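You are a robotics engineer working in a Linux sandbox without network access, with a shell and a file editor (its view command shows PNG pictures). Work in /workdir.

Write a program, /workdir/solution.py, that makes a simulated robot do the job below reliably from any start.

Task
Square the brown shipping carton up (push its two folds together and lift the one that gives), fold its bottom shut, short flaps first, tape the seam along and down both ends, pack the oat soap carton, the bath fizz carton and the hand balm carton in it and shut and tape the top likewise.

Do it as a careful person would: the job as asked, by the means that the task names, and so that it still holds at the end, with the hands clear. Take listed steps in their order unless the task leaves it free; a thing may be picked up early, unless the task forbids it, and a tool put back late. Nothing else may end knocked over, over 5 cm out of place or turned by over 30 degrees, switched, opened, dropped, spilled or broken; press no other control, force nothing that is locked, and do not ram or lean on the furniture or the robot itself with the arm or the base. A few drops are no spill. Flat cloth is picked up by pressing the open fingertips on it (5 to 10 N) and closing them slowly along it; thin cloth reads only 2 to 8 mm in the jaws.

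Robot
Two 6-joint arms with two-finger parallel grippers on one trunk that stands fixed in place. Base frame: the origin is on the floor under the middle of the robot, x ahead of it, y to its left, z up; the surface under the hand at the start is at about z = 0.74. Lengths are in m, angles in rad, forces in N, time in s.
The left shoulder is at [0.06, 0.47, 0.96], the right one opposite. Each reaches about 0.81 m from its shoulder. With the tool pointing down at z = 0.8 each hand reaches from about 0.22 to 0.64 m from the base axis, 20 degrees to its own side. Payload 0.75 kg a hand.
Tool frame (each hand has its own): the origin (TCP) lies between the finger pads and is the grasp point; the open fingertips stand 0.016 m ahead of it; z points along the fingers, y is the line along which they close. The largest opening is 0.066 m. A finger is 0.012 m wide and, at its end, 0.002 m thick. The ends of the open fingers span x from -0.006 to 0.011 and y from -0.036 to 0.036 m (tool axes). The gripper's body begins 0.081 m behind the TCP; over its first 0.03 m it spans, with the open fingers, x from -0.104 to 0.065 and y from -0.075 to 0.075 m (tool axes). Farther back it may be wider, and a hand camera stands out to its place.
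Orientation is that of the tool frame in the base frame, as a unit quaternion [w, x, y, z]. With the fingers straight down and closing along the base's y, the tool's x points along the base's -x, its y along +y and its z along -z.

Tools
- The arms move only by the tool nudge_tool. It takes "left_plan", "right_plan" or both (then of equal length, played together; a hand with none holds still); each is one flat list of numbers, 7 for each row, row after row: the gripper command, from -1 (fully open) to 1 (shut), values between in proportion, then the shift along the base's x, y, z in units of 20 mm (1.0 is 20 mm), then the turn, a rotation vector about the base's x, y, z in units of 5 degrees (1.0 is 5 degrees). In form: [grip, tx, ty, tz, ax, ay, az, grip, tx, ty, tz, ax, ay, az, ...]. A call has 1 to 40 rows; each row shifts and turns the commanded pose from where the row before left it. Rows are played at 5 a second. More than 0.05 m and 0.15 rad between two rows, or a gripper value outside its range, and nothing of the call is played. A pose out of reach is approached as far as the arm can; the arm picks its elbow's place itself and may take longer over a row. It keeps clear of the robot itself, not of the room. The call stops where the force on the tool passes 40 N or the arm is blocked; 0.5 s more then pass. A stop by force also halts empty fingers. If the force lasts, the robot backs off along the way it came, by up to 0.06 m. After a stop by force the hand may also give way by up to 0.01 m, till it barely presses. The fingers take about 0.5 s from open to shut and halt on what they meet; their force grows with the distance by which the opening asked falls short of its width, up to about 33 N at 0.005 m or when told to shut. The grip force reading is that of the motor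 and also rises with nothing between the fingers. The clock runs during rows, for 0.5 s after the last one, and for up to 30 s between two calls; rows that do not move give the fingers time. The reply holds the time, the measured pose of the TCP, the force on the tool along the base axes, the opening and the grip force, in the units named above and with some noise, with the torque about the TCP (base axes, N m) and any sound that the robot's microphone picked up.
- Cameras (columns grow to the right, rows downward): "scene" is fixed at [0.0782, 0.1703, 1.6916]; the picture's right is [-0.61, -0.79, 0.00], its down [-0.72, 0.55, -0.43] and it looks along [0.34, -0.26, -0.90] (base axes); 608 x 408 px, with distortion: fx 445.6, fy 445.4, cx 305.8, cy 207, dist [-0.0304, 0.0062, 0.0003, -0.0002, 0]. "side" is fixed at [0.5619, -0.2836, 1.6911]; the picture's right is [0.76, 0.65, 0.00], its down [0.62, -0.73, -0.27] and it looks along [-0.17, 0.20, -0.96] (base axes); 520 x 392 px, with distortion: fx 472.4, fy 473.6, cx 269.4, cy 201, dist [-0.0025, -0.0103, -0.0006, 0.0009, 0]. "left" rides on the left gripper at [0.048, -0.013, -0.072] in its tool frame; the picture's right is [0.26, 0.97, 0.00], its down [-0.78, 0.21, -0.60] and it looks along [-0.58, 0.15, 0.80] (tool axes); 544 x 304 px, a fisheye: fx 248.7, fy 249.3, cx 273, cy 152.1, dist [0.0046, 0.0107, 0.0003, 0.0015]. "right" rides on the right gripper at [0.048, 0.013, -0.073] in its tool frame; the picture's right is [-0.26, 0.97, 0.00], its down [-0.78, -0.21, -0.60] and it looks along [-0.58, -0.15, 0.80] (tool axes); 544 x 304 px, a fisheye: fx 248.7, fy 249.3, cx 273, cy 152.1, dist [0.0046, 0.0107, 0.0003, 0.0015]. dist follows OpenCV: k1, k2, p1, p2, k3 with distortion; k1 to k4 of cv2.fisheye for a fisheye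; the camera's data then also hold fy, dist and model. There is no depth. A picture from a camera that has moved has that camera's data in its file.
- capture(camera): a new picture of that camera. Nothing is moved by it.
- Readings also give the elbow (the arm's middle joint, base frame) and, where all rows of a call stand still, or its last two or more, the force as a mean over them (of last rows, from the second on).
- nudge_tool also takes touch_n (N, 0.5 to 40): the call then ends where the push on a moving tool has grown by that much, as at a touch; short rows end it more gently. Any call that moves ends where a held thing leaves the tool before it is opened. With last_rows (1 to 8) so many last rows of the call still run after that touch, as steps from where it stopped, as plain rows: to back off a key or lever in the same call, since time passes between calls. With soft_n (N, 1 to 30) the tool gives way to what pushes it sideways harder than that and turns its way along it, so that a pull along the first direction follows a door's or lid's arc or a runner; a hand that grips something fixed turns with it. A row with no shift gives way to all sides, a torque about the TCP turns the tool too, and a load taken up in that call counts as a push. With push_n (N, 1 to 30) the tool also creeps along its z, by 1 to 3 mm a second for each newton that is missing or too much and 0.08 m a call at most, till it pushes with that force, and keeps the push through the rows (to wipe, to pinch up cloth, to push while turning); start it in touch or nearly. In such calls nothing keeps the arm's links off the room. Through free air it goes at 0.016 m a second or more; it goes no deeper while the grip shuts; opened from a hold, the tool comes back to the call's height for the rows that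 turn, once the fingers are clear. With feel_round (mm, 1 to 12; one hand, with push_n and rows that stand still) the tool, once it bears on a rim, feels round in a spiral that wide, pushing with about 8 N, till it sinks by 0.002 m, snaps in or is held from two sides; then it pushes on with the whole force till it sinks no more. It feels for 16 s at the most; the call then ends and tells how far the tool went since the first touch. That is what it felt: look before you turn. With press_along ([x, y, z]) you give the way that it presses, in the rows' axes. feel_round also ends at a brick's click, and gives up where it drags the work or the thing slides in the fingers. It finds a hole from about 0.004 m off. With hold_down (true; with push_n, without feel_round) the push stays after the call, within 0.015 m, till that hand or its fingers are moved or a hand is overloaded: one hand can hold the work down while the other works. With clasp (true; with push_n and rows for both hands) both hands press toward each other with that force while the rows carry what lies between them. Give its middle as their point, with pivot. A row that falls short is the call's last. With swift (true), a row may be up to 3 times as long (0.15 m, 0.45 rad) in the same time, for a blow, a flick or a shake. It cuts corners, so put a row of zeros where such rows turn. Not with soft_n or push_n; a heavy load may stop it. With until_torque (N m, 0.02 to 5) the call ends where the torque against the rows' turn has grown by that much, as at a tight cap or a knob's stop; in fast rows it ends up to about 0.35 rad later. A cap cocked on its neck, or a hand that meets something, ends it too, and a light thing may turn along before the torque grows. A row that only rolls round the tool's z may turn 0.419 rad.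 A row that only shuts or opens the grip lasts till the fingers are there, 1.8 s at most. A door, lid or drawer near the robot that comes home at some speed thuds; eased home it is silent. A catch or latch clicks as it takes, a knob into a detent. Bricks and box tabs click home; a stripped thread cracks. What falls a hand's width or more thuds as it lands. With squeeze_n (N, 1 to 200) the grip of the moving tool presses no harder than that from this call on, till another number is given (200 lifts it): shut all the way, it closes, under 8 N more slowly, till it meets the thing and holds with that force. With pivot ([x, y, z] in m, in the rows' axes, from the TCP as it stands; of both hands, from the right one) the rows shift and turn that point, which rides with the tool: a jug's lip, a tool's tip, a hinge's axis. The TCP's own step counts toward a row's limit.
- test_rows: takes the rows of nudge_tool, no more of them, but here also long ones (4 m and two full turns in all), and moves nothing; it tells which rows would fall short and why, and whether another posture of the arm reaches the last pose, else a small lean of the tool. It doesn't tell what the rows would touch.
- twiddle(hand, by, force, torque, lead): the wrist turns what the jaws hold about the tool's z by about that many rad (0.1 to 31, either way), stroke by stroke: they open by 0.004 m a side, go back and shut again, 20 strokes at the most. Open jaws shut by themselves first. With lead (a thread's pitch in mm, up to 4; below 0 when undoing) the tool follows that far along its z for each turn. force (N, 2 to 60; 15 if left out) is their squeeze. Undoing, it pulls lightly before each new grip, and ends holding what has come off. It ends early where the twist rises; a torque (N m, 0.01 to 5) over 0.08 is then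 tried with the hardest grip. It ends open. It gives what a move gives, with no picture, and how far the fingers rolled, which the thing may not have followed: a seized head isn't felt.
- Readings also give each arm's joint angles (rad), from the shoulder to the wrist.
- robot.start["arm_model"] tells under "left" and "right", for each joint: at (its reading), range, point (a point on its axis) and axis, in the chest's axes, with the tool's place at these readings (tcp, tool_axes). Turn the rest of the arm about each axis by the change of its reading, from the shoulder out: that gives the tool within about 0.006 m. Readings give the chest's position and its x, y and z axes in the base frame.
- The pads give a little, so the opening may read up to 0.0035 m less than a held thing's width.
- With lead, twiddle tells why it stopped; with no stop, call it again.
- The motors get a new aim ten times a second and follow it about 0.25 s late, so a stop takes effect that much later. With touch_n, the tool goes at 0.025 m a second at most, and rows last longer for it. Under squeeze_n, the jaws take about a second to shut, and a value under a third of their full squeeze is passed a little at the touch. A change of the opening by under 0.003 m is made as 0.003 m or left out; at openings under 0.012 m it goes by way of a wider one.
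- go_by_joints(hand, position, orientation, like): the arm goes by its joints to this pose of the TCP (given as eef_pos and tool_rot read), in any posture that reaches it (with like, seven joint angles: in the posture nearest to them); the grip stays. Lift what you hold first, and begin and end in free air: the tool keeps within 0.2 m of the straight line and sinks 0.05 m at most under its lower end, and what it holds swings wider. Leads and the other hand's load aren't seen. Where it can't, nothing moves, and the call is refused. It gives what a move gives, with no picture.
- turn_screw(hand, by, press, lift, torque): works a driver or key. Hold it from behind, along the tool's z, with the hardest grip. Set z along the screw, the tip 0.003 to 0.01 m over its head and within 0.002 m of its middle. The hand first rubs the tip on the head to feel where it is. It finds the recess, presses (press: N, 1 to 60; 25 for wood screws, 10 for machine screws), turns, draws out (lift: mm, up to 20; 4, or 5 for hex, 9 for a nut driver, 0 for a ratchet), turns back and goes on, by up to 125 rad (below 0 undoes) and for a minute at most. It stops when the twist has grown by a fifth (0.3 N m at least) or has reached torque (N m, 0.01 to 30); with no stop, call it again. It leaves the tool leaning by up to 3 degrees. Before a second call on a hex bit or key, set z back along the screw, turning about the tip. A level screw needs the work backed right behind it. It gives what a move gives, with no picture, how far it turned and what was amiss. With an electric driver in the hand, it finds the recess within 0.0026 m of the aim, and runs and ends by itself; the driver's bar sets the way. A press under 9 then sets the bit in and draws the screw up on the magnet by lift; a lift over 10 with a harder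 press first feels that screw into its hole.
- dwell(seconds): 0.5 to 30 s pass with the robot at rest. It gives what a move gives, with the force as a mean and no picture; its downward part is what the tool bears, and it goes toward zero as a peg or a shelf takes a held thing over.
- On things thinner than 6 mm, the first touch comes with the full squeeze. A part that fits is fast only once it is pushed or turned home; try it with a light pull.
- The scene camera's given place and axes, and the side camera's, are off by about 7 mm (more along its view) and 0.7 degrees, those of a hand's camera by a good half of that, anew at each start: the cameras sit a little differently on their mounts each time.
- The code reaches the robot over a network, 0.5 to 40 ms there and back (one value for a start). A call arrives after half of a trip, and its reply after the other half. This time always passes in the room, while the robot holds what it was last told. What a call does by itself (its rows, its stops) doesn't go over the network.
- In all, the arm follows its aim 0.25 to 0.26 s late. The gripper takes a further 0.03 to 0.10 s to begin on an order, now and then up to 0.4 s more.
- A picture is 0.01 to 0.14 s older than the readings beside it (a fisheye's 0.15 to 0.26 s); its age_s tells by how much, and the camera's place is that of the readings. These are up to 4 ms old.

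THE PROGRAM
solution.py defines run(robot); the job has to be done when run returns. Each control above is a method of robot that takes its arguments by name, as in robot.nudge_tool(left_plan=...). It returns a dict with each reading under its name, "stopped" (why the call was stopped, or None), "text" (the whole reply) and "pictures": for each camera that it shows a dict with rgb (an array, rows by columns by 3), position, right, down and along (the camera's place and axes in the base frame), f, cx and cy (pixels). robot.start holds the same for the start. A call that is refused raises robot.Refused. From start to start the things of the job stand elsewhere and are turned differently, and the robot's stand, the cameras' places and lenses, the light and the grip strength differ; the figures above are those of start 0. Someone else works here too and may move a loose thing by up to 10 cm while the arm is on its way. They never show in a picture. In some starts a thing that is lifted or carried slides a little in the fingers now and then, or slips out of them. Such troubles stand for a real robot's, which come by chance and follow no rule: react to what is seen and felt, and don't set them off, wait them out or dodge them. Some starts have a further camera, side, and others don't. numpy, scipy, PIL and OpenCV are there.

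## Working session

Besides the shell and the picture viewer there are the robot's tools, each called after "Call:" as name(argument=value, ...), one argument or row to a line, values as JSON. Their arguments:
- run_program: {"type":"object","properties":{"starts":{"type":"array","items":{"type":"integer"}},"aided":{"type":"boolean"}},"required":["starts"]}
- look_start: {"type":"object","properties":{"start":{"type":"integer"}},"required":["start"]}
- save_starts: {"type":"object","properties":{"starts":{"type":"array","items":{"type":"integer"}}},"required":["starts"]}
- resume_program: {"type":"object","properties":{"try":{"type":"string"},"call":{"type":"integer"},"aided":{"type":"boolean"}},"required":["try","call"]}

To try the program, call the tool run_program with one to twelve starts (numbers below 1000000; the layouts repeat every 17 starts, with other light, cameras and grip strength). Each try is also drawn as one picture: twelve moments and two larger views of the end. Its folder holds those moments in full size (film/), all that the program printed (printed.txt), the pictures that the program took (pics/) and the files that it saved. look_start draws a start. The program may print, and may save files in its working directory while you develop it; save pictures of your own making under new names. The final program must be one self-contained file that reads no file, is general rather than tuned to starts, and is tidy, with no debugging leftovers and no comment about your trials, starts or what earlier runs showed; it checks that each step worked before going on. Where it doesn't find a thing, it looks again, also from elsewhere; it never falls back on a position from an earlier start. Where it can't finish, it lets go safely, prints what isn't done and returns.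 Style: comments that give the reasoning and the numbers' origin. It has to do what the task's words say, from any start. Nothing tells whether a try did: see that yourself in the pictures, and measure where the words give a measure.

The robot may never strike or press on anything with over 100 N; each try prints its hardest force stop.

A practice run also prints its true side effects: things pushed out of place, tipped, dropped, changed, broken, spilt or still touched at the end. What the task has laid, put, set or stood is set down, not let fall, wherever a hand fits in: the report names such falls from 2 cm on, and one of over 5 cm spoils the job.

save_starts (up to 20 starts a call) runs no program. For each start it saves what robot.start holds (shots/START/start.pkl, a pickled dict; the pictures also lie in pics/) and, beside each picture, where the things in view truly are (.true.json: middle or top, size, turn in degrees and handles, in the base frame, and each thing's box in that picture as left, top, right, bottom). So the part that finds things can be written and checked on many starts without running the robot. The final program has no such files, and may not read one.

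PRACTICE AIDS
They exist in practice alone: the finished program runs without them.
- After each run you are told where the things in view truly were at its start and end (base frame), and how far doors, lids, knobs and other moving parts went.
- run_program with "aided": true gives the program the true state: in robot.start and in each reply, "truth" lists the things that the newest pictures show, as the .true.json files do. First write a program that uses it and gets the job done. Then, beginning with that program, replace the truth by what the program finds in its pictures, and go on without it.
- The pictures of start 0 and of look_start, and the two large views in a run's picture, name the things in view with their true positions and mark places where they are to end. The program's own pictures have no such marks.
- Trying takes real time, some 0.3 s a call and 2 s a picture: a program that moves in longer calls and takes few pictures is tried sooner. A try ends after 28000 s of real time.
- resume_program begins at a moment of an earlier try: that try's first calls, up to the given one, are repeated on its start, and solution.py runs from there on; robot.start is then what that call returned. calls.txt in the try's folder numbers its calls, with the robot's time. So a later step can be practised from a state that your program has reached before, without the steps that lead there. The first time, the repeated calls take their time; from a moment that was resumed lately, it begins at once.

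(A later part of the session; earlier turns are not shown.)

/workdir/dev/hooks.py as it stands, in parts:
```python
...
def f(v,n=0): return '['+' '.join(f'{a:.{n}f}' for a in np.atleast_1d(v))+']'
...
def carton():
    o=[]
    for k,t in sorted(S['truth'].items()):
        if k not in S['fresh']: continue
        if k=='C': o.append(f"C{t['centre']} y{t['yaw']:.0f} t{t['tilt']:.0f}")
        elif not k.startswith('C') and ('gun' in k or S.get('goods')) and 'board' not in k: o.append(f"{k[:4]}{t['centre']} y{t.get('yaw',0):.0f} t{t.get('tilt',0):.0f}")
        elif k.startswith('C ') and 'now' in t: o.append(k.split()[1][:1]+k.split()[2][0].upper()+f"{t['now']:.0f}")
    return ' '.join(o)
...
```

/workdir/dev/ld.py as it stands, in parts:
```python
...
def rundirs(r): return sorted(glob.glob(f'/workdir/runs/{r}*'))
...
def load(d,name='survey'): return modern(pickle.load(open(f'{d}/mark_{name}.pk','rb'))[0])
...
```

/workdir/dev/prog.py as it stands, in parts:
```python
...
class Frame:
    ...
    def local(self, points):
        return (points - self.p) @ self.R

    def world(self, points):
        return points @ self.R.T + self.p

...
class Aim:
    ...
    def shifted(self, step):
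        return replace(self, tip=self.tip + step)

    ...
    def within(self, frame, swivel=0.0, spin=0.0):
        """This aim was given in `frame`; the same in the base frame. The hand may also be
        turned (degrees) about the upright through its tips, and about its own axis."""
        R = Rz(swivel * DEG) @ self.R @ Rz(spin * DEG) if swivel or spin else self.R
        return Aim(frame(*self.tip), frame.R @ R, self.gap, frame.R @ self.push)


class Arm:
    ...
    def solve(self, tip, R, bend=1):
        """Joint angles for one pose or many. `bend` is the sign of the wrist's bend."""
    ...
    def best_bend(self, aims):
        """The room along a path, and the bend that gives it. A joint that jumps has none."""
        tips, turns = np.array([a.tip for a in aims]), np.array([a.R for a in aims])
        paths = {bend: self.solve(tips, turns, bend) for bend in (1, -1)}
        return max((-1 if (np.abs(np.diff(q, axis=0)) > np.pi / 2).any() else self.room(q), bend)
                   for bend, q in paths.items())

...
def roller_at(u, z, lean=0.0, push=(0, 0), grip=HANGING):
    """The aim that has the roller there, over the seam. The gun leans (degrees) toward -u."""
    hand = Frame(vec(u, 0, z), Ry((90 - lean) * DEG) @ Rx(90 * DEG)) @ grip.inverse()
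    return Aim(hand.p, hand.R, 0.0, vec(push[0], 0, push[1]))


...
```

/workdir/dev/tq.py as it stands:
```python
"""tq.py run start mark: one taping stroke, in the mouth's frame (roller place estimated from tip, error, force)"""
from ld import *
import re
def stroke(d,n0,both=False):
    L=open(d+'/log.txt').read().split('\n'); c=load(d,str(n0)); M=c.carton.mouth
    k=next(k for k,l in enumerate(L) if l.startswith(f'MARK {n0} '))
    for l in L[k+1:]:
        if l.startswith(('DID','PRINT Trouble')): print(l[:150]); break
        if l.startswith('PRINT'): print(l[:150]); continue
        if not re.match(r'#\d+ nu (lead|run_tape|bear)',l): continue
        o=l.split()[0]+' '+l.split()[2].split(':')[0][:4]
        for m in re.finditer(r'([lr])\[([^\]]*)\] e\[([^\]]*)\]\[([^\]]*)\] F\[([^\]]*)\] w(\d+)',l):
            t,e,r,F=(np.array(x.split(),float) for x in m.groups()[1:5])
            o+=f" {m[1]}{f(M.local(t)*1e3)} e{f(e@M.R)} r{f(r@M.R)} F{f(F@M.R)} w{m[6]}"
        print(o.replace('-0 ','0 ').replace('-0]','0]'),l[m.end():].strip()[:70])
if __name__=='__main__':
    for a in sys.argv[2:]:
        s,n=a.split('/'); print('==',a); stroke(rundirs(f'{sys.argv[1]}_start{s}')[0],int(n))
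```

```bash
cd /workdir/dev && python3 tq.py 067 7/257 4/270 | cut -c1-150; cat tp.py | head -30
```

```text
== 7/257
#266 run_ l[-33 7 6] e[7 8 5] r[0 0 0] F[5 -2 29] w66 r[178 21 130] e[-1 1 -1] r[0 0 0] F[2 2 -4] w22 
#267 run_ r[178 20 132] e[0 0 0] r[0 0 0] F[2 2 -4] w22 
#268 lead r[145 18 136] e[0 -2 1] r[1 -1 1] F[8 2 -4] w22 heard: rip
#269 lead r[145 18 184] e[-1 -1 3] r[0 0 1] F[4 0 -6] w22 heard: rip
#270 lead r[145 20 181] e[0 1 0] r[1 -1 0] F[6 4 -4] w22 
#271 lead r[149 21 207] e[-12 3 4] r[0 1 0] F[-2 -2 -7] w22 
#272 lead r[151 22 202] e[-10 5 -1] r[1 1 0] F[1 1 -3] w22 
#273 lead r[122 21 199] e[-5 3 -5] r[0 0 0] F[2 3 -1] w22 
#274 lead r[126 19 199] e[0 0 -4] r[0 0 0] F[-2 -2 -5] w22 
#275 lead l[-35 8 6] e[5 8 5] r[0 0 0] F[5 -2 13] w66 
#276 lead r[130 20 197] e[2 4 0] r[1 1 -1] F[2 1 12] w22 heard: rip
#277 bear r[129 18 197] e[2 -3 0] r[-1 1 0] F[-2 -1 2] w22 
#278 lead r[77 19 197] e[-3 -2 0] r[-1 1 0] F[3 3 5] w22 heard: rip, rip
#279 lead l[-39 4 39] e[1 4 -3] r[1 1 0] F[1 0 -1] w66 
#280 lead l[-10 122 63] e[1 3 3] r[1 -1 0] F[-2 1 0] w66 
#281 lead r[12 17 196] e[-2 -4 0] r[-1 1 0] F[3 2 5] w22 heard: rip, rip
#282 lead r[-57 18 196] e[-3 -4 0] r[-1 1 0] F[1 2 5] w22 heard: rip, rip
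#283 lead r[-54 17 196] e[-2 -4 0] r[-1 1 0] F[0 1 3] w22 
#284 lead r[-198 17 161] e[5 -2 1] r[0 0 1] F[0 0 3] w22 
#285 lead r[-215 18 146] e[5 -3 -1] r[0 0 0] F[1 -2 1] w22 
#286 lead l[0 44 8] e[-1 -3 6] r[-1 -1 0] F[0 0 19] w66 
#287 bear l[-1 45 8] e[-1 -2 6] r[0 0 0] F[-2 -1 11] w66 
#288 lead r[-236 15 145] e[6 -4 -2] r[-1 -1 0] F[2 -1 1] w22 heard: rip
#289 lead r[-243 17 145] e[-1 -4 -2] r[-1 -1 0] F[3 -2 1] w22 
#290 lead r[-261 16 147] e[-3 -2 1] r[1 1 0] F[2 -3 -4] w22 
#291 lead r[-258 16 143] e[1 -2 -2] r[0 0 0] F[-2 2 -4] w22 
#292 lead l[-1 45 8] e[-2 -1 6] r[0 0 -1] F[-1 -1 28] w66 
#293 lead r[-254 17 127] e[2 -1 -1] r[1 1 0] F[1 -1 -3] w22 
#294 lead r[-241 18 124] e[2 0 -3] r[1 1 0] F[-7 3 -4] w23 heard: rip
#295 bear r[-240 19 127] e[3 -1 0] r[1 1 -1] F[-2 -2 -4] w23 
#296 lead r[-241 17 92] e[2 -3 -1] r[1 1 -1] F[-4 1 -3] w23 
#297 lead r[-231 18 96] e[3 -2 -4] r[0 0 -1] F[-5 2 -4] w23 
#298 lead r[-224 18 101] e[4 -2 -4] r[0 0 -1] F[-5 3 -4] w23 heard: snap
#299 lead r[-207 18 235] e[3 -2 0] r[0 0 0] F[1 -1 -5] w23 
#300 lead l[-3 46 52] e[-3 -2 0] r[1 1 0] F[0 0 -1] w66 
DID run_tape
== 4/270
#278 run_ l[-36 5 4] e[4 4 2] r[0 0 1] F[4 -2 30] w66 r[177 21 128] e[-1 -1 -3] r[-1 1 0] F[3 3 -4] w22 
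#279 run_ r[176 21 131] e[1 1 0] r[1 -1 0] F[2 4 -4] w22 
#280 lead r[145 19 137] e[1 1 2] r[1 -1 1] F[8 3 -4] w22 heard: rip
#281 lead r[144 20 185] e[1 3 4] r[1 -1 1] F[6 0 -5] w23 heard: rip
#282 lead r[144 20 181] e[1 3 1] r[1 -1 0] F[7 4 -2] w23 
#283 lead r[148 21 209] e[-11 6 6] r[2 1 0] F[-2 -4 -6] w22 
#284 lead r[149 22 200] e[-10 6 -3] r[1 1 0] F[0 1 -3] w22 
#285 lead r[119 22 200] e[-6 6 -3] r[1 0 0] F[1 3 0] w22 
#286 lead r[126 20 199] e[1 3 -4] r[1 1 0] F[-2 -2 -6] w22 
#287 lead l[-36 6 5] e[3 6 3] r[0 0 0] F[-2 2 11] w66 
#288 lead r[130 21 198] e[6 8 1] r[2 0 -1] F[2 2 14] w22 heard: rip
#289 bear r[128 17 198] e[3 -1 1] r[1 1 -1] F[0 -2 2] w22 heard: rip
#290 lead r[77 19 198] e[-1 2 2] r[1 1 0] F[2 1 7] w22 heard: rip
#291 bear r[76 19 198] e[-2 1 2] r[1 1 0] F[2 1 3] w22 
#292 lead l[-38 1 37] e[2 0 -4] r[1 1 0] F[0 0 -2] w66 heard: rip
#293 lead l[-10 122 62] e[0 2 2] r[0 0 0] F[-5 2 0] w66 
#294 lead r[11 19 199] e[-1 1 2] r[1 1 0] F[2 2 6] w22 heard: rip, rip
#295 bear r[11 19 199] e[-1 2 2] r[1 1 0] F[1 1 4] w22 
#296 lead r[-59 19 200] e[-4 1 3] r[1 1 0] F[1 1 5] w22 heard: rip, rip
#297 lead r[-57 19 199] e[-4 0 3] r[0 1 -1] F[-1 2 3] w22 
#298 lead r[-54 19 199] e[-1 0 3] r[0 1 -1] F[-1 -1 -1] w22 
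#299 lead r[-193 18 164] e[12 1 5] r[0 0 1] F[1 -1 4] w22 heard: rip
#300 lead r[-211 18 148] e[11 0 3] r[0 0 1] F[0 0 3] w22 
#301 bear r[-210 19 148] e[11 -1 3] r[0 0 1] F[3 -2 1] w22 
#302 lead l[0 44 6] e[-1 -3 4] r[0 0 -1] F[-3 1 17] w66 
#303 bear l[0 46 7] e[0 -2 5] r[0 0 0] F[-3 1 11] w66 
#304 lead r[-232 19 149] e[10 -2 3] r[0 0 0] F[3 -2 2] w22 
#305 lead r[-246 15 142] e[-11 -5 -11] r[1 3 -1] F[1 -1 -5] w22 
#306 lead r[-240 13 136] e[-8 -6 -19] r[1 4 -1] F[-5 2 -4] w22 
#307 lead r[-248 17 148] e[9 0 3] r[2 1 0] F[3 -2 -4] w22 
#308 lead r[-258 17 150] e[-1 1 5] r[2 1 0] F[3 -2 -5] w22 
#309 lead l[-2 44 6] e[-2 -3 4] r[0 0 0] F[-2 0 30] w66 
#310 lead r[-252 18 129] e[5 -2 4] r[1 1 0] F[1 -1 -3] w22 
#311 lead r[-251 19 125] e[5 -2 -1] r[1 1 0] F[-1 1 -3] w22 
#312 lead r[-241 17 120] e[4 -2 -5] r[1 1 0] F[-7 3 -4] w23 heard: snap, rip
#313 bear r[-241 19 122] e[3 -1 -3] r[1 1 -1] F[-2 -2 -5] w23 
#314 lead r[-241 17 91] e[3 -3 -1] r[1 1 -1] F[-4 1 -3] w23 
#315 lead r[-231 19 93] e[4 -2 -5] r[0 0 -1] F[-5 2 -5] w23 
#316 lead r[-223 20 99] e[4 -1 -5] r[0 0 -1] F[-6 2 -4] w23 heard: snap
#317 lead r[-207 19 232] e[5 0 -1] r[1 -1 0] F[0 0 -6] w23 
#318 lead l[-1 45 47] e[-2 -3 -4] r[1 1 0] F[0 0 -1] w66 
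DID run_tape
"""tp.py run [starts]: every taping stroke, in the mouth's frame"""
from ld import *
import re
for d in rundirs(sys.argv[1]):
    s=d.split('start')[-1]
    if sys.argv[2:] and s not in sys.argv[2:]: continue
    L=open(d+'/log.txt').read().split('\n'); 
    for k,l in enumerate(L):
        if l.startswith('DID fetch_gun'):
            n0=int(L[k+1].split()[1]); c=load(d,str(n0)); M=c.carton.mouth
            j=next((j for j in range(k+1,len(L)) if L[j].startswith(('DID run_tape','PRINT Trouble'))),len(L)-1)
            nxt=next((x for x in L[j:] if x.startswith(('PRINT The tape','STEP turning','STEP putting','DID fold','PRINT The carton'))),'')
            grips=[x.split('grip')[1] for x in L[k-2:j] if x.startswith('   grip')]
            print(s,n0,c.carton.posture[:3],fs(c.carton.frame),'skew',f(c.carton.skew/DEG),*grips,'| prints',sum(x.startswith('PRINT') for x in L[k:j+1]),'->',nxt[:22])
```

```bash
cd /workdir && cat src/64_flaps.py
```

```text
# ======================================================================================
# Folding the flaps. Aims are given in the frame of the carton's mouth, at the hinges' height.
# Opposite flaps are pushed at the same time, so that the light carton stays where it is.
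# ======================================================================================

def on_flap(hinge, out, angle, radius, off, force):
    """A point `off` a flap's outer face and a force square onto it, at an angle in degrees."""
    along = np.cos(angle * DEG) * Z - np.sin(angle * DEG) * out
    normal = np.cos(angle * DEG) * out + np.sin(angle * DEG) * Z
    return hinge + radius * along + off * normal, -force * normal


def at_short_flap(arm, angle, off=0.003, force=0.0, gap=None, radius=0.05):
    """The inner finger on the flap. The outer one passes down just outside the end wall."""
    gap = gap or np.interp(angle, (100, 130), (WIDEST, 0.054))
    out, R = arm.side * X, slanted(90 + 90 * arm.side, 22, 90 * arm.side)
    point, push = on_flap(HALF_LENGTH * out - UNDER * Z, out, angle, radius, off, force)
    return Aim(point + gap / 2 * R[:, 1] * np.sign(R[:, 1] @ out), R, gap, push)


def tucking(cell):
    return [Way(arm, [at_short_flap(arm, 0, 0.03, radius=0.11), *(at_short_flap(arm, angle, 0.015) for angle in (0, 60, 130)),
                      at_short_flap(arm, 90, 0.06)], spins=EITHER_WAY) for arm in cell.arms]


def at_long_flap(arm, angle, off=0.006, force=0.0, radius=0.055):
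    """The left hand, shut, has the far flap. The right one's open fingers keep the carton straight."""
    out = -arm.side * Y
    point, push = on_flap(HALF_WIDTH * out, out, angle, radius, off, force)
    return Aim(point, slanted(90, 28, 180), WIDEST, push) if arm.side > 0 else Aim(point, slanted(-55, 35), 0, push)


# The left hand astride the seam, holding both flaps for the tape to begin; then waiting
# aside; then pinning the carton beside the tape.
ASTRIDE = Aim(vec(-0.04, 0, CARD / 2), slanted(-35, 35), WIDEST)
ASIDE = Aim(vec(-0.01, 0.12, 0.06), slanted(-70, 48), WIDEST)
PINNING = ASIDE.but(tip=vec(0, 0.047, CARD / 2))


def folding(cell):
    after = {cell.left: [ASTRIDE, ASTRIDE.shifted(0.04 * Z), ASIDE, PINNING], cell.right: []}
    return [Way(arm, [at_long_flap(arm, 0, 0.035, radius=0.1), *(at_long_flap(arm, angle, 0.015) for angle in (0, 45, 90)),
                      *after[arm]]) for arm in cell.arms]


def at_the_mouth(cell, ways):
    """The same ways in the carton's own frame."""
    return [replace(way, aims=[aim.shifted(cell.carton.rim * Z) for aim in way.aims]) for way in ways]


def closing_needs(cell):
    return Needs(at_the_mouth(cell, [taping(cell), *folding(cell), *tucking(cell)]),
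                 cell.carton.frame.local(cell.carton.outline()), on_table(0.36, -0.13, -32 * DEG))


def stand_at_the_mouth(cell, ways):
    stance = stand_by(cell, *at_the_mouth(cell, ways))
    stance.site = cell.carton.mouth
    return stance


def tuck(cell):
    """Fold the short flaps in so far that they spring back to level, where they let the long ones pass.

    They come back by 60 to 70 degrees. So from 130 degrees on, each hand pinches its flap against
    the end wall: first to a gap that means 160 degrees, and if that proves too little, closer.
    """
    for closest in 0.022, 0.016, 0.011:
        stance = stand_at_the_mouth(cell, tucking(cell))
        stance.move({arm: at_short_flap(arm, 0, 0.016) for arm in cell.arms}, rest=2)
        cell.trim(*cell.arms)
        for angles in (0, 10, 20, 30, 45), (60, 75, 90), (100, 110, 120, 130):
            stance.move({arm: [at_short_flap(arm, angle, force=min(4, angle / 5)) for angle in angles] for arm in cell.arms},
                        step=0.005, rest=2)
            cell.trim(*cell.arms, tries=1, within=0.004)
        for angle, gap in zip((140, 148, 155, 160), np.geomspace(0.046, closest, 4)):
            stance.move({arm: at_short_flap(arm, angle, gap=gap) for arm in cell.arms}, step=0.004, rest=3, squeeze_n=12)
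        stance.move({arm: at_short_flap(arm, 130) for arm in cell.arms}, step=0.006, rest=2)
        stance.move({way.arm: [at_short_flap(way.arm, 90, 0.02), way.aims[-1], way.aims[0]] for way in tucking(cell)}, step=0.01)
        locate(cell, cell.carton.but(flaps=TUCKED))
        if cell.carton.flaps[:2].min() > 83 * DEG:
            return
    raise Trouble("the short flaps do not stay down")


def fold(cell):
    """Fold the long flaps down. They spring back, so the left hand stays on them."""
    left, right = cell.arms
    stance = stand_at_the_mouth(cell, folding(cell))
    stance.move({arm: at_long_flap(arm, 0, 0.014) for arm in cell.arms}, rest=2)
    cell.trim(left, right)
    for angles in (0, 8, 16), (23, 30), (40, 50), (60, 70), (80, 90):
        stance.move({arm: [at_long_flap(arm, angle, force=np.clip((angle - rest) / 3, 0, 6)) for angle in angles]
                     for arm, rest in zip((right, left), cell.carton.flaps[2:] / DEG)}, step=0.005, rest=2)
        cell.trim(left, right, tries=1, within=0.003)
    for arm in cell.arms:
        arm.bias = np.zeros(6)
    # The right hand shuts to make room, and pins the carton while the left one slides astride.
    stance.move({right: at_long_flap(right, 90, CARD / 2, 4, 0.047).but(gap=0), left: at_long_flap(left, 90, force=5)}, step=0.004, rest=2)
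    stance.move({right: at_long_flap(right, 90, CARD / 2, 12, 0.047).but(gap=0)})
    lightly = ASTRIDE.but(push=-4 * Z).shifted(0.004 * Z)
    stance.move({left: [lightly.but(gap=0).shifted(vec(0.01, 0.02, 0)), lightly.but(gap=0.04), lightly]}, step=0.004, turn=3 * DEG, rest=2)
    cell.trim(left, within=0.006, only=stance.site.R @ Y)
    left.bias = np.zeros(6)
    stance.move({left: ASTRIDE.but(push=-14 * Z)}, rest=2)
    cell.bear(left, Z)
    stance.move({right: [at_long_flap(right, 90, 0.02, 0, 0.04).but(gap=0),
                         at_long_flap(right, 90, 0.1, radius=-0.02).shifted(0.06 * X)]}, step=0.012)
    cell.note_carton(cell.carton.but(flaps=SHUT))
    locate(cell, cell.carton)
    if cell.carton.flaps[2:].min() < 80 * DEG:
        raise Trouble("a long flap is not down")
```

```bash
cd /workdir/dev && python3 tq.py 067 5/282 14/843 | cut -c1-130 | sed 's/ r\[[-0-9 ]*\] F/ F/'; for d in ../runs/067*; do grep -A12 "DID fetch_gun" $d/log.txt >/dev/null; awk '/DID fetch_gun/{k=0;on=1} on&&/nu (lead|bear)/{k++; if(/rip/){printf "%d ",k; on=0}}' $d/log.txt; done
```

```text
== 5/282
#288 run_ l[-35 6 7] e[6 6 5] F[6 -4 30] w66 r[179 24 129] e[1 1 -2] r[0 0 0] F[4 3 -4] w22 
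#289 run_ r[177 24 132] e[-1 0 1] F[4 4 -4] w22 
#290 lead r[143 23 135] e[-3 -1 0] F[7 2 -3] w22 
#291 bear r[141 22 135] e[-4 -3 1] F[7 2 -4] w22 
#292 bear r[141 23 135] e[-5 -2 0] F[7 4 -4] w22 
#293 bear r[139 23 135] e[-7 -1 0] F[7 2 -4] w22 
#294 lead r[138 23 181] e[-8 -1 1] F[5 0 -7] w22 heard: rip, rip
#295 lead r[143 24 209] e[-19 4 7] F[-2 -3 -6] w22 
#296 lead r[145 25 204] e[-16 6 2] F[1 1 -2] w22 
#297 lead r[117 24 200] e[-10 3 -3] F[1 3 -1] w22 heard: rip
#298 lead r[126 23 200] e[0 1 -3] F[-1 -3 -6] w22 
#299 lead l[-36 8 7] e[4 8 5] F[1 1 10] w66 
#300 lead r[131 23 198] e[5 3 1] F[2 0 11] w22 
#301 bear r[130 23 197] e[3 -1 1] F[-1 -1 3] w22 
#302 lead r[76 24 197] e[-4 0 1] F[2 2 5] w22 heard: rip, rip
#303 lead r[78 24 196] e[-4 0 1] F[-1 -3 2] w22 
#304 lead r[81 24 196] e[-2 1 0] F[-1 -2 2] w22 
#305 lead l[-39 3 38] e[1 3 -3] F[1 -1 -1] w66 
#306 lead l[-9 124 63] e[1 4 3] F[-6 1 -1] w66 
#307 lead r[20 23 196] e[5 0 0] F[2 1 4] w22 heard: rip, rip
#308 lead r[15 24 196] e[-1 -1 0] F[1 3 4] w22 heard: rip
#309 lead r[-56 22 193] e[-4 -4 -3] F[0 1 2] w22 heard: rip
#310 lead r[-53 22 193] e[-1 -3 -2] F[0 2 1] w22 
#311 bear r[-52 22 193] e[-1 -2 -3] F[-1 1 4] w22 
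#312 bear r[-53 22 191] e[-2 -2 -4] F[-1 2 4] w22 
#313 bear r[-53 22 191] e[-3 -1 -4] F[-2 2 4] w22 
#314 lead r[-194 19 147] e[-1 -6 -19] F[1 -3 -2] w22 
#315 lead r[-212 19 134] e[-1 -6 -19] F[0 -2 -2] w22 
PRINT While taping: the right hand does not bear on what it should
#316 lead l[-4 55 -26] e[-4 7 -28] F[-1 2 0] w66 heard: snap
PRINT While taping: the left hand does not bear on what it should
#317 lead r[-235 18 132] e[-3 -6 -23] F[3 -3 -5] w22 
#318 lead r[-235 18 131] e[-2 -6 -23] F[-4 2 -1] w22 
#319 lead r[-245 21 139] e[11 0 -7] F[3 -2 -4] w22 
#320 lead r[-258 21 141] e[-1 0 -4] F[3 -2 -5] w22 
#321 lead l[-12 56 -54] e[-12 9 -56] F[1 -1 1] w66 
#322 lead r[-255 23 124] e[3 1 0] F[-1 0 0] w22 
#323 lead r[-228 27 119] e[20 -1 -1] F[-2 2 -3] w22 
PRINT While taping: the right hand does not bear on what it should
#324 lead r[-227 27 91] e[24 -1 7] F[-1 2 1] w22 
#325 lead r[-227 26 84] e[22 -2 -3] F[-2 1 1] w22 
#326 lead r[-221 24 87] e[19 -2 -7] F[-3 3 -2] w22 
#327 lead r[-213 25 92] e[19 -2 -8] F[-3 3 -2] w22 
#328 lead r[-205 25 96] e[18 -2 -11] F[-3 2 -4] w22 
#329 lead r[-196 25 102] e[19 -2 -11] F[-3 3 -4] w22 
#330 lead r[-188 24 106] e[19 -3 -11] F[-2 3 -4] w22 
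#331 lead r[-179 23 112] e[19 -2 -10] F[-2 1 -2] w22 
#332 lead r[-170 25 116] e[21 -1 -9] F[-3 1 -2] w22 
#333 lead r[-162 24 120] e[19 -2 -10] F[-3 3 -3] w22 
#334 lead r[-219 23 98] e[16 -5 -10] F[3 -2 -5] w22 
#335 lead r[-213 25 102] e[17 -2 -12] F[-3 2 -4] w22 
#336 lead r[-205 24 109] e[17 -3 -12] F[-3 1 -6] w22 
#337 lead r[-198 24 113] e[16 -2 -12] F[-3 1 -2] w22 
#338 lead r[-189 24 118] e[17 -3 -12] F[-3 3 -4] w22 
#339 lead r[-180 24 123] e[17 -2 -12] F[-2 3 -4] w22 
#340 lead r[-171 24 127] e[18 -2 -11] F[-2 1 -4] w22 
#341 lead r[-162 24 132] e[18 -1 -10] F[-3 2 -3] w22 
#342 lead r[-206 22 221] e[3 -1 -13] F[-1 1 -5] w22 
#343 lead l[-2 46 43] e[-1 -1 -9] F[0 0 -2] w66 
PRINT Trouble while closing its bottom: the tape was not heard to be cut
== 14/843
#849 run_ l[-38 3 4] e[1 3 3] F[2 -1 27] w66 r[178 17 126] e[-2 1 -3] r[0 0 0] F[3 3 -5] w22 
#850 run_ r[177 16 128] e[-2 -1 -1] F[1 2 -6] w22 
#851 run_ r[178 16 129] e[0 0 0] F[2 1 -6] w22 
#852 lead r[143 16 135] e[-2 0 1] F[6 4 -4] w22 heard: rip
#853 bear r[139 17 135] e[-6 -1 2] F[7 3 -4] w23 
#854 bear r[136 17 135] e[-9 0 2] F[6 2 -4] w23 
#855 bear r[134 17 136] e[-11 0 2] F[6 2 -4] w23 
#856 lead r[132 19 186] e[-15 4 6] F[5 2 -5] w23 heard: rip
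#857 lead r[132 19 180] e[-14 4 1] F[5 2 -3] w23 
#858 lead r[142 19 204] e[-20 6 3] F[-2 -1 -5] w22 
#859 lead r[141 18 202] e[-20 6 0] F[-1 -1 -4] w22 
#860 lead r[112 18 198] e[-16 4 -3] F[3 3 -2] w22 
#861 lead r[129 17 198] e[3 2 -3] F[-1 -2 -5] w22 
#862 lead r[126 18 198] e[-2 3 -3] F[1 1 -1] w22 
#863 lead l[-39 3 4] e[1 3 3] F[4 -2 11] w66 heard: rip
#864 lead r[127 20 198] e[1 8 1] F[3 3 13] w22 
#865 bear r[124 16 196] e[-4 0 1] F[-1 1 0] w22 
#866 lead r[74 16 196] e[-5 0 1] F[2 1 4] w22 heard: rip, rip
#867 lead r[76 16 196] e[-5 0 1] F[0 -1 1] w22 
#868 lead r[80 18 194] e[-3 1 1] F[-1 -1 2] w22 
#869 bear r[80 18 194] e[-3 1 1] F[-1 -2 4] w22 
#870 lead l[-40 3 35] e[0 4 -6] F[0 0 -2] w66 
#871 lead l[-9 125 62] e[0 4 1] F[-4 0 1] w66 
#872 lead r[18 16 196] e[4 0 0] F[2 2 4] w22 heard: rip, rip
#873 lead r[15 16 196] e[1 -1 0] F[0 3 4] w22 
#874 lead r[-53 14 196] e[0 -2 0] F[0 3 5] w22 heard: rip, rip
#875 lead r[-196 16 159] e[6 -1 0] F[1 -1 3] w22 
#876 lead r[-212 16 145] e[6 -1 -2] F[3 -2 2] w22 
#877 bear r[-213 16 143] e[5 0 -3] F[-1 1 4] w22 
#878 bear r[-213 16 143] e[6 1 -3] F[-1 0 4] w22 
#879 lead l[0 44 6] e[0 -3 5] F[2 -1 18] w66 
#880 bear l[-2 46 6] e[-2 -1 5] F[-4 0 10] w66 
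#881 lead r[-235 14 140] e[6 -3 -6] F[2 -2 1] w22 heard: rip
#882 lead r[-240 15 140] e[0 -3 -6] F[2 -1 2] w22 
#883 lead r[-258 15 143] e[-3 2 -1] F[1 -1 -3] w22 
#884 lead l[-1 46 6] e[-1 -2 5] F[3 -1 29] w66 
#885 lead r[-255 14 122] e[-1 -1 -5] F[-1 0 -2] w22 
#886 lead r[-255 14 123] e[-1 0 -3] F[0 0 -6] w22 
#887 lead r[-238 15 120] e[5 -2 -4] F[-6 3 -5] w24 heard: rip
#888 bear r[-237 15 121] e[6 -3 -3] F[-6 3 -6] w24 
#889 lead r[-237 15 93] e[7 -1 2] F[-4 -1 -2] w24 heard: snap
#890 lead r[-227 15 94] e[6 -3 -3] F[-6 3 -4] w24 
#891 lead r[-221 15 101] e[6 -1 -1] F[-6 3 -5] w24 
#892 lead r[-215 16 108] e[4 0 -1] F[-5 2 -3] w24 
#893 lead r[-208 15 114] e[3 -1 0] F[-7 4 -3] w24 
#894 lead r[-200 15 120] e[2 0 1] F[-8 2 -2] w24 
#895 lead r[-193 14 125] e[1 1 1] F[-6 1 -2] w24 
#896 lead r[-185 15 130] e[-1 1 2] F[-6 1 0] w24 
#897 lead r[-176 15 134] e[-2 2 3] F[-8 2 0] w24 
#898 lead r[-224 16 109] e[6 -1 -3] F[-1 -2 -5] w24 
#899 lead r[-220 15 111] e[6 -1 -4] F[-6 1 -5] w24 
#900 lead r[-212 15 116] e[5 -2 -5] F[-7 4 -7] w24 
#901 lead r[-205 15 121] e[5 -2 -5] F[-7 4 -6] w24 
#902 lead r[-196 16 126] e[5 -2 -5] F[-6 3 -6] w24 
#903 lead r[-188 15 131] e[4 -2 -5] F[-5 3 -5] w24 
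#904 lead r[-181 14 136] e[3 -3 -3] F[-7 2 -5] w24 
#905 lead r[-173 15 140] e[2 -2 -3] F[-6 3 -4] w24 
#906 lead r[-204 17 234] e[5 0 1] F[0 1 -5] w23 
#907 lead l[-2 44 47] e[-3 -3 -4] F[0 0 -2] w66 
PRINT Trouble while closing its top: the tape was not heard to be cut
1 1 2 1 5 1 31 1 1 1 1 1 1 5 3 1 1 1 1 1 
```

```bash
cd /workdir/dev && cat > a.py <<'E'
from ld import *
c=load(rundirs('067_start7')[0],'257'); M=c.carton.mouth; L,R=c.arms
def shape(arm,aim,held=None):
    a=aim.within(M); b=arm.best_bend([a])[1]; return arm.shape(arm.solve(a.tip,a.R,b),a.gap,held)
H=HANGING.world(GUN_POINTS)
for name,pin in dict(pin=PINNING,pin55=PINNING.but(tip=vec(0,.055,.002)),pinup=PINNING.shifted(.01*Z),aside=ASIDE,astride=ASTRIDE,up=ASTRIDE.shifted(.04*Z)).items():
    T=cKDTree(shape(L,pin)); o=[]
    for u,lean in (0.09,0),(0.045,0),(0.02,0),(0,0),(-.02,0),(-.04,0),(-.06,0),(-.09,0),(-.09,30),(-.09,60):
        P=shape(R,roller_at(u,.014,lean).but(gap=.022),H); d,k=T.query(P); o.append(d.min()*1e3)
    print(name,f(o), 'tips',f(M.local(shape(L,pin))[np.argsort(M.local(shape(L,pin))[:,2])[:12:3]].ravel()*1e3))
E
python3 a.py
```

```text
pin [52 27 27 19 5 7 6 13 19 20] tips [32 63 -3 -32 39 -3 32 73 1 31 58 2]
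pin55 [56 35 35 22 12 14 12 21 24 26] tips [32 71 -2 -32 47 -2 32 81 1 31 66 2]
pinup [52 27 27 18 4 7 4 14 22 22] tips [32 63 7 -34 39 7 27 71 11 31 58 12]
aside [114 100 90 82 77 76 76 76 82 85] tips [22 136 56 -42 112 56 22 146 59 21 131 60]
astride [86 44 24 5 1 2 1 1 2 2] tips [-25 30 -2 -63 -24 -2 -20 29 2 -28 39 4]
up [87 46 24 6 2 2 1 2 2 2] tips [-25 30 38 -63 -24 38 -20 29 42 -28 39 44]
```

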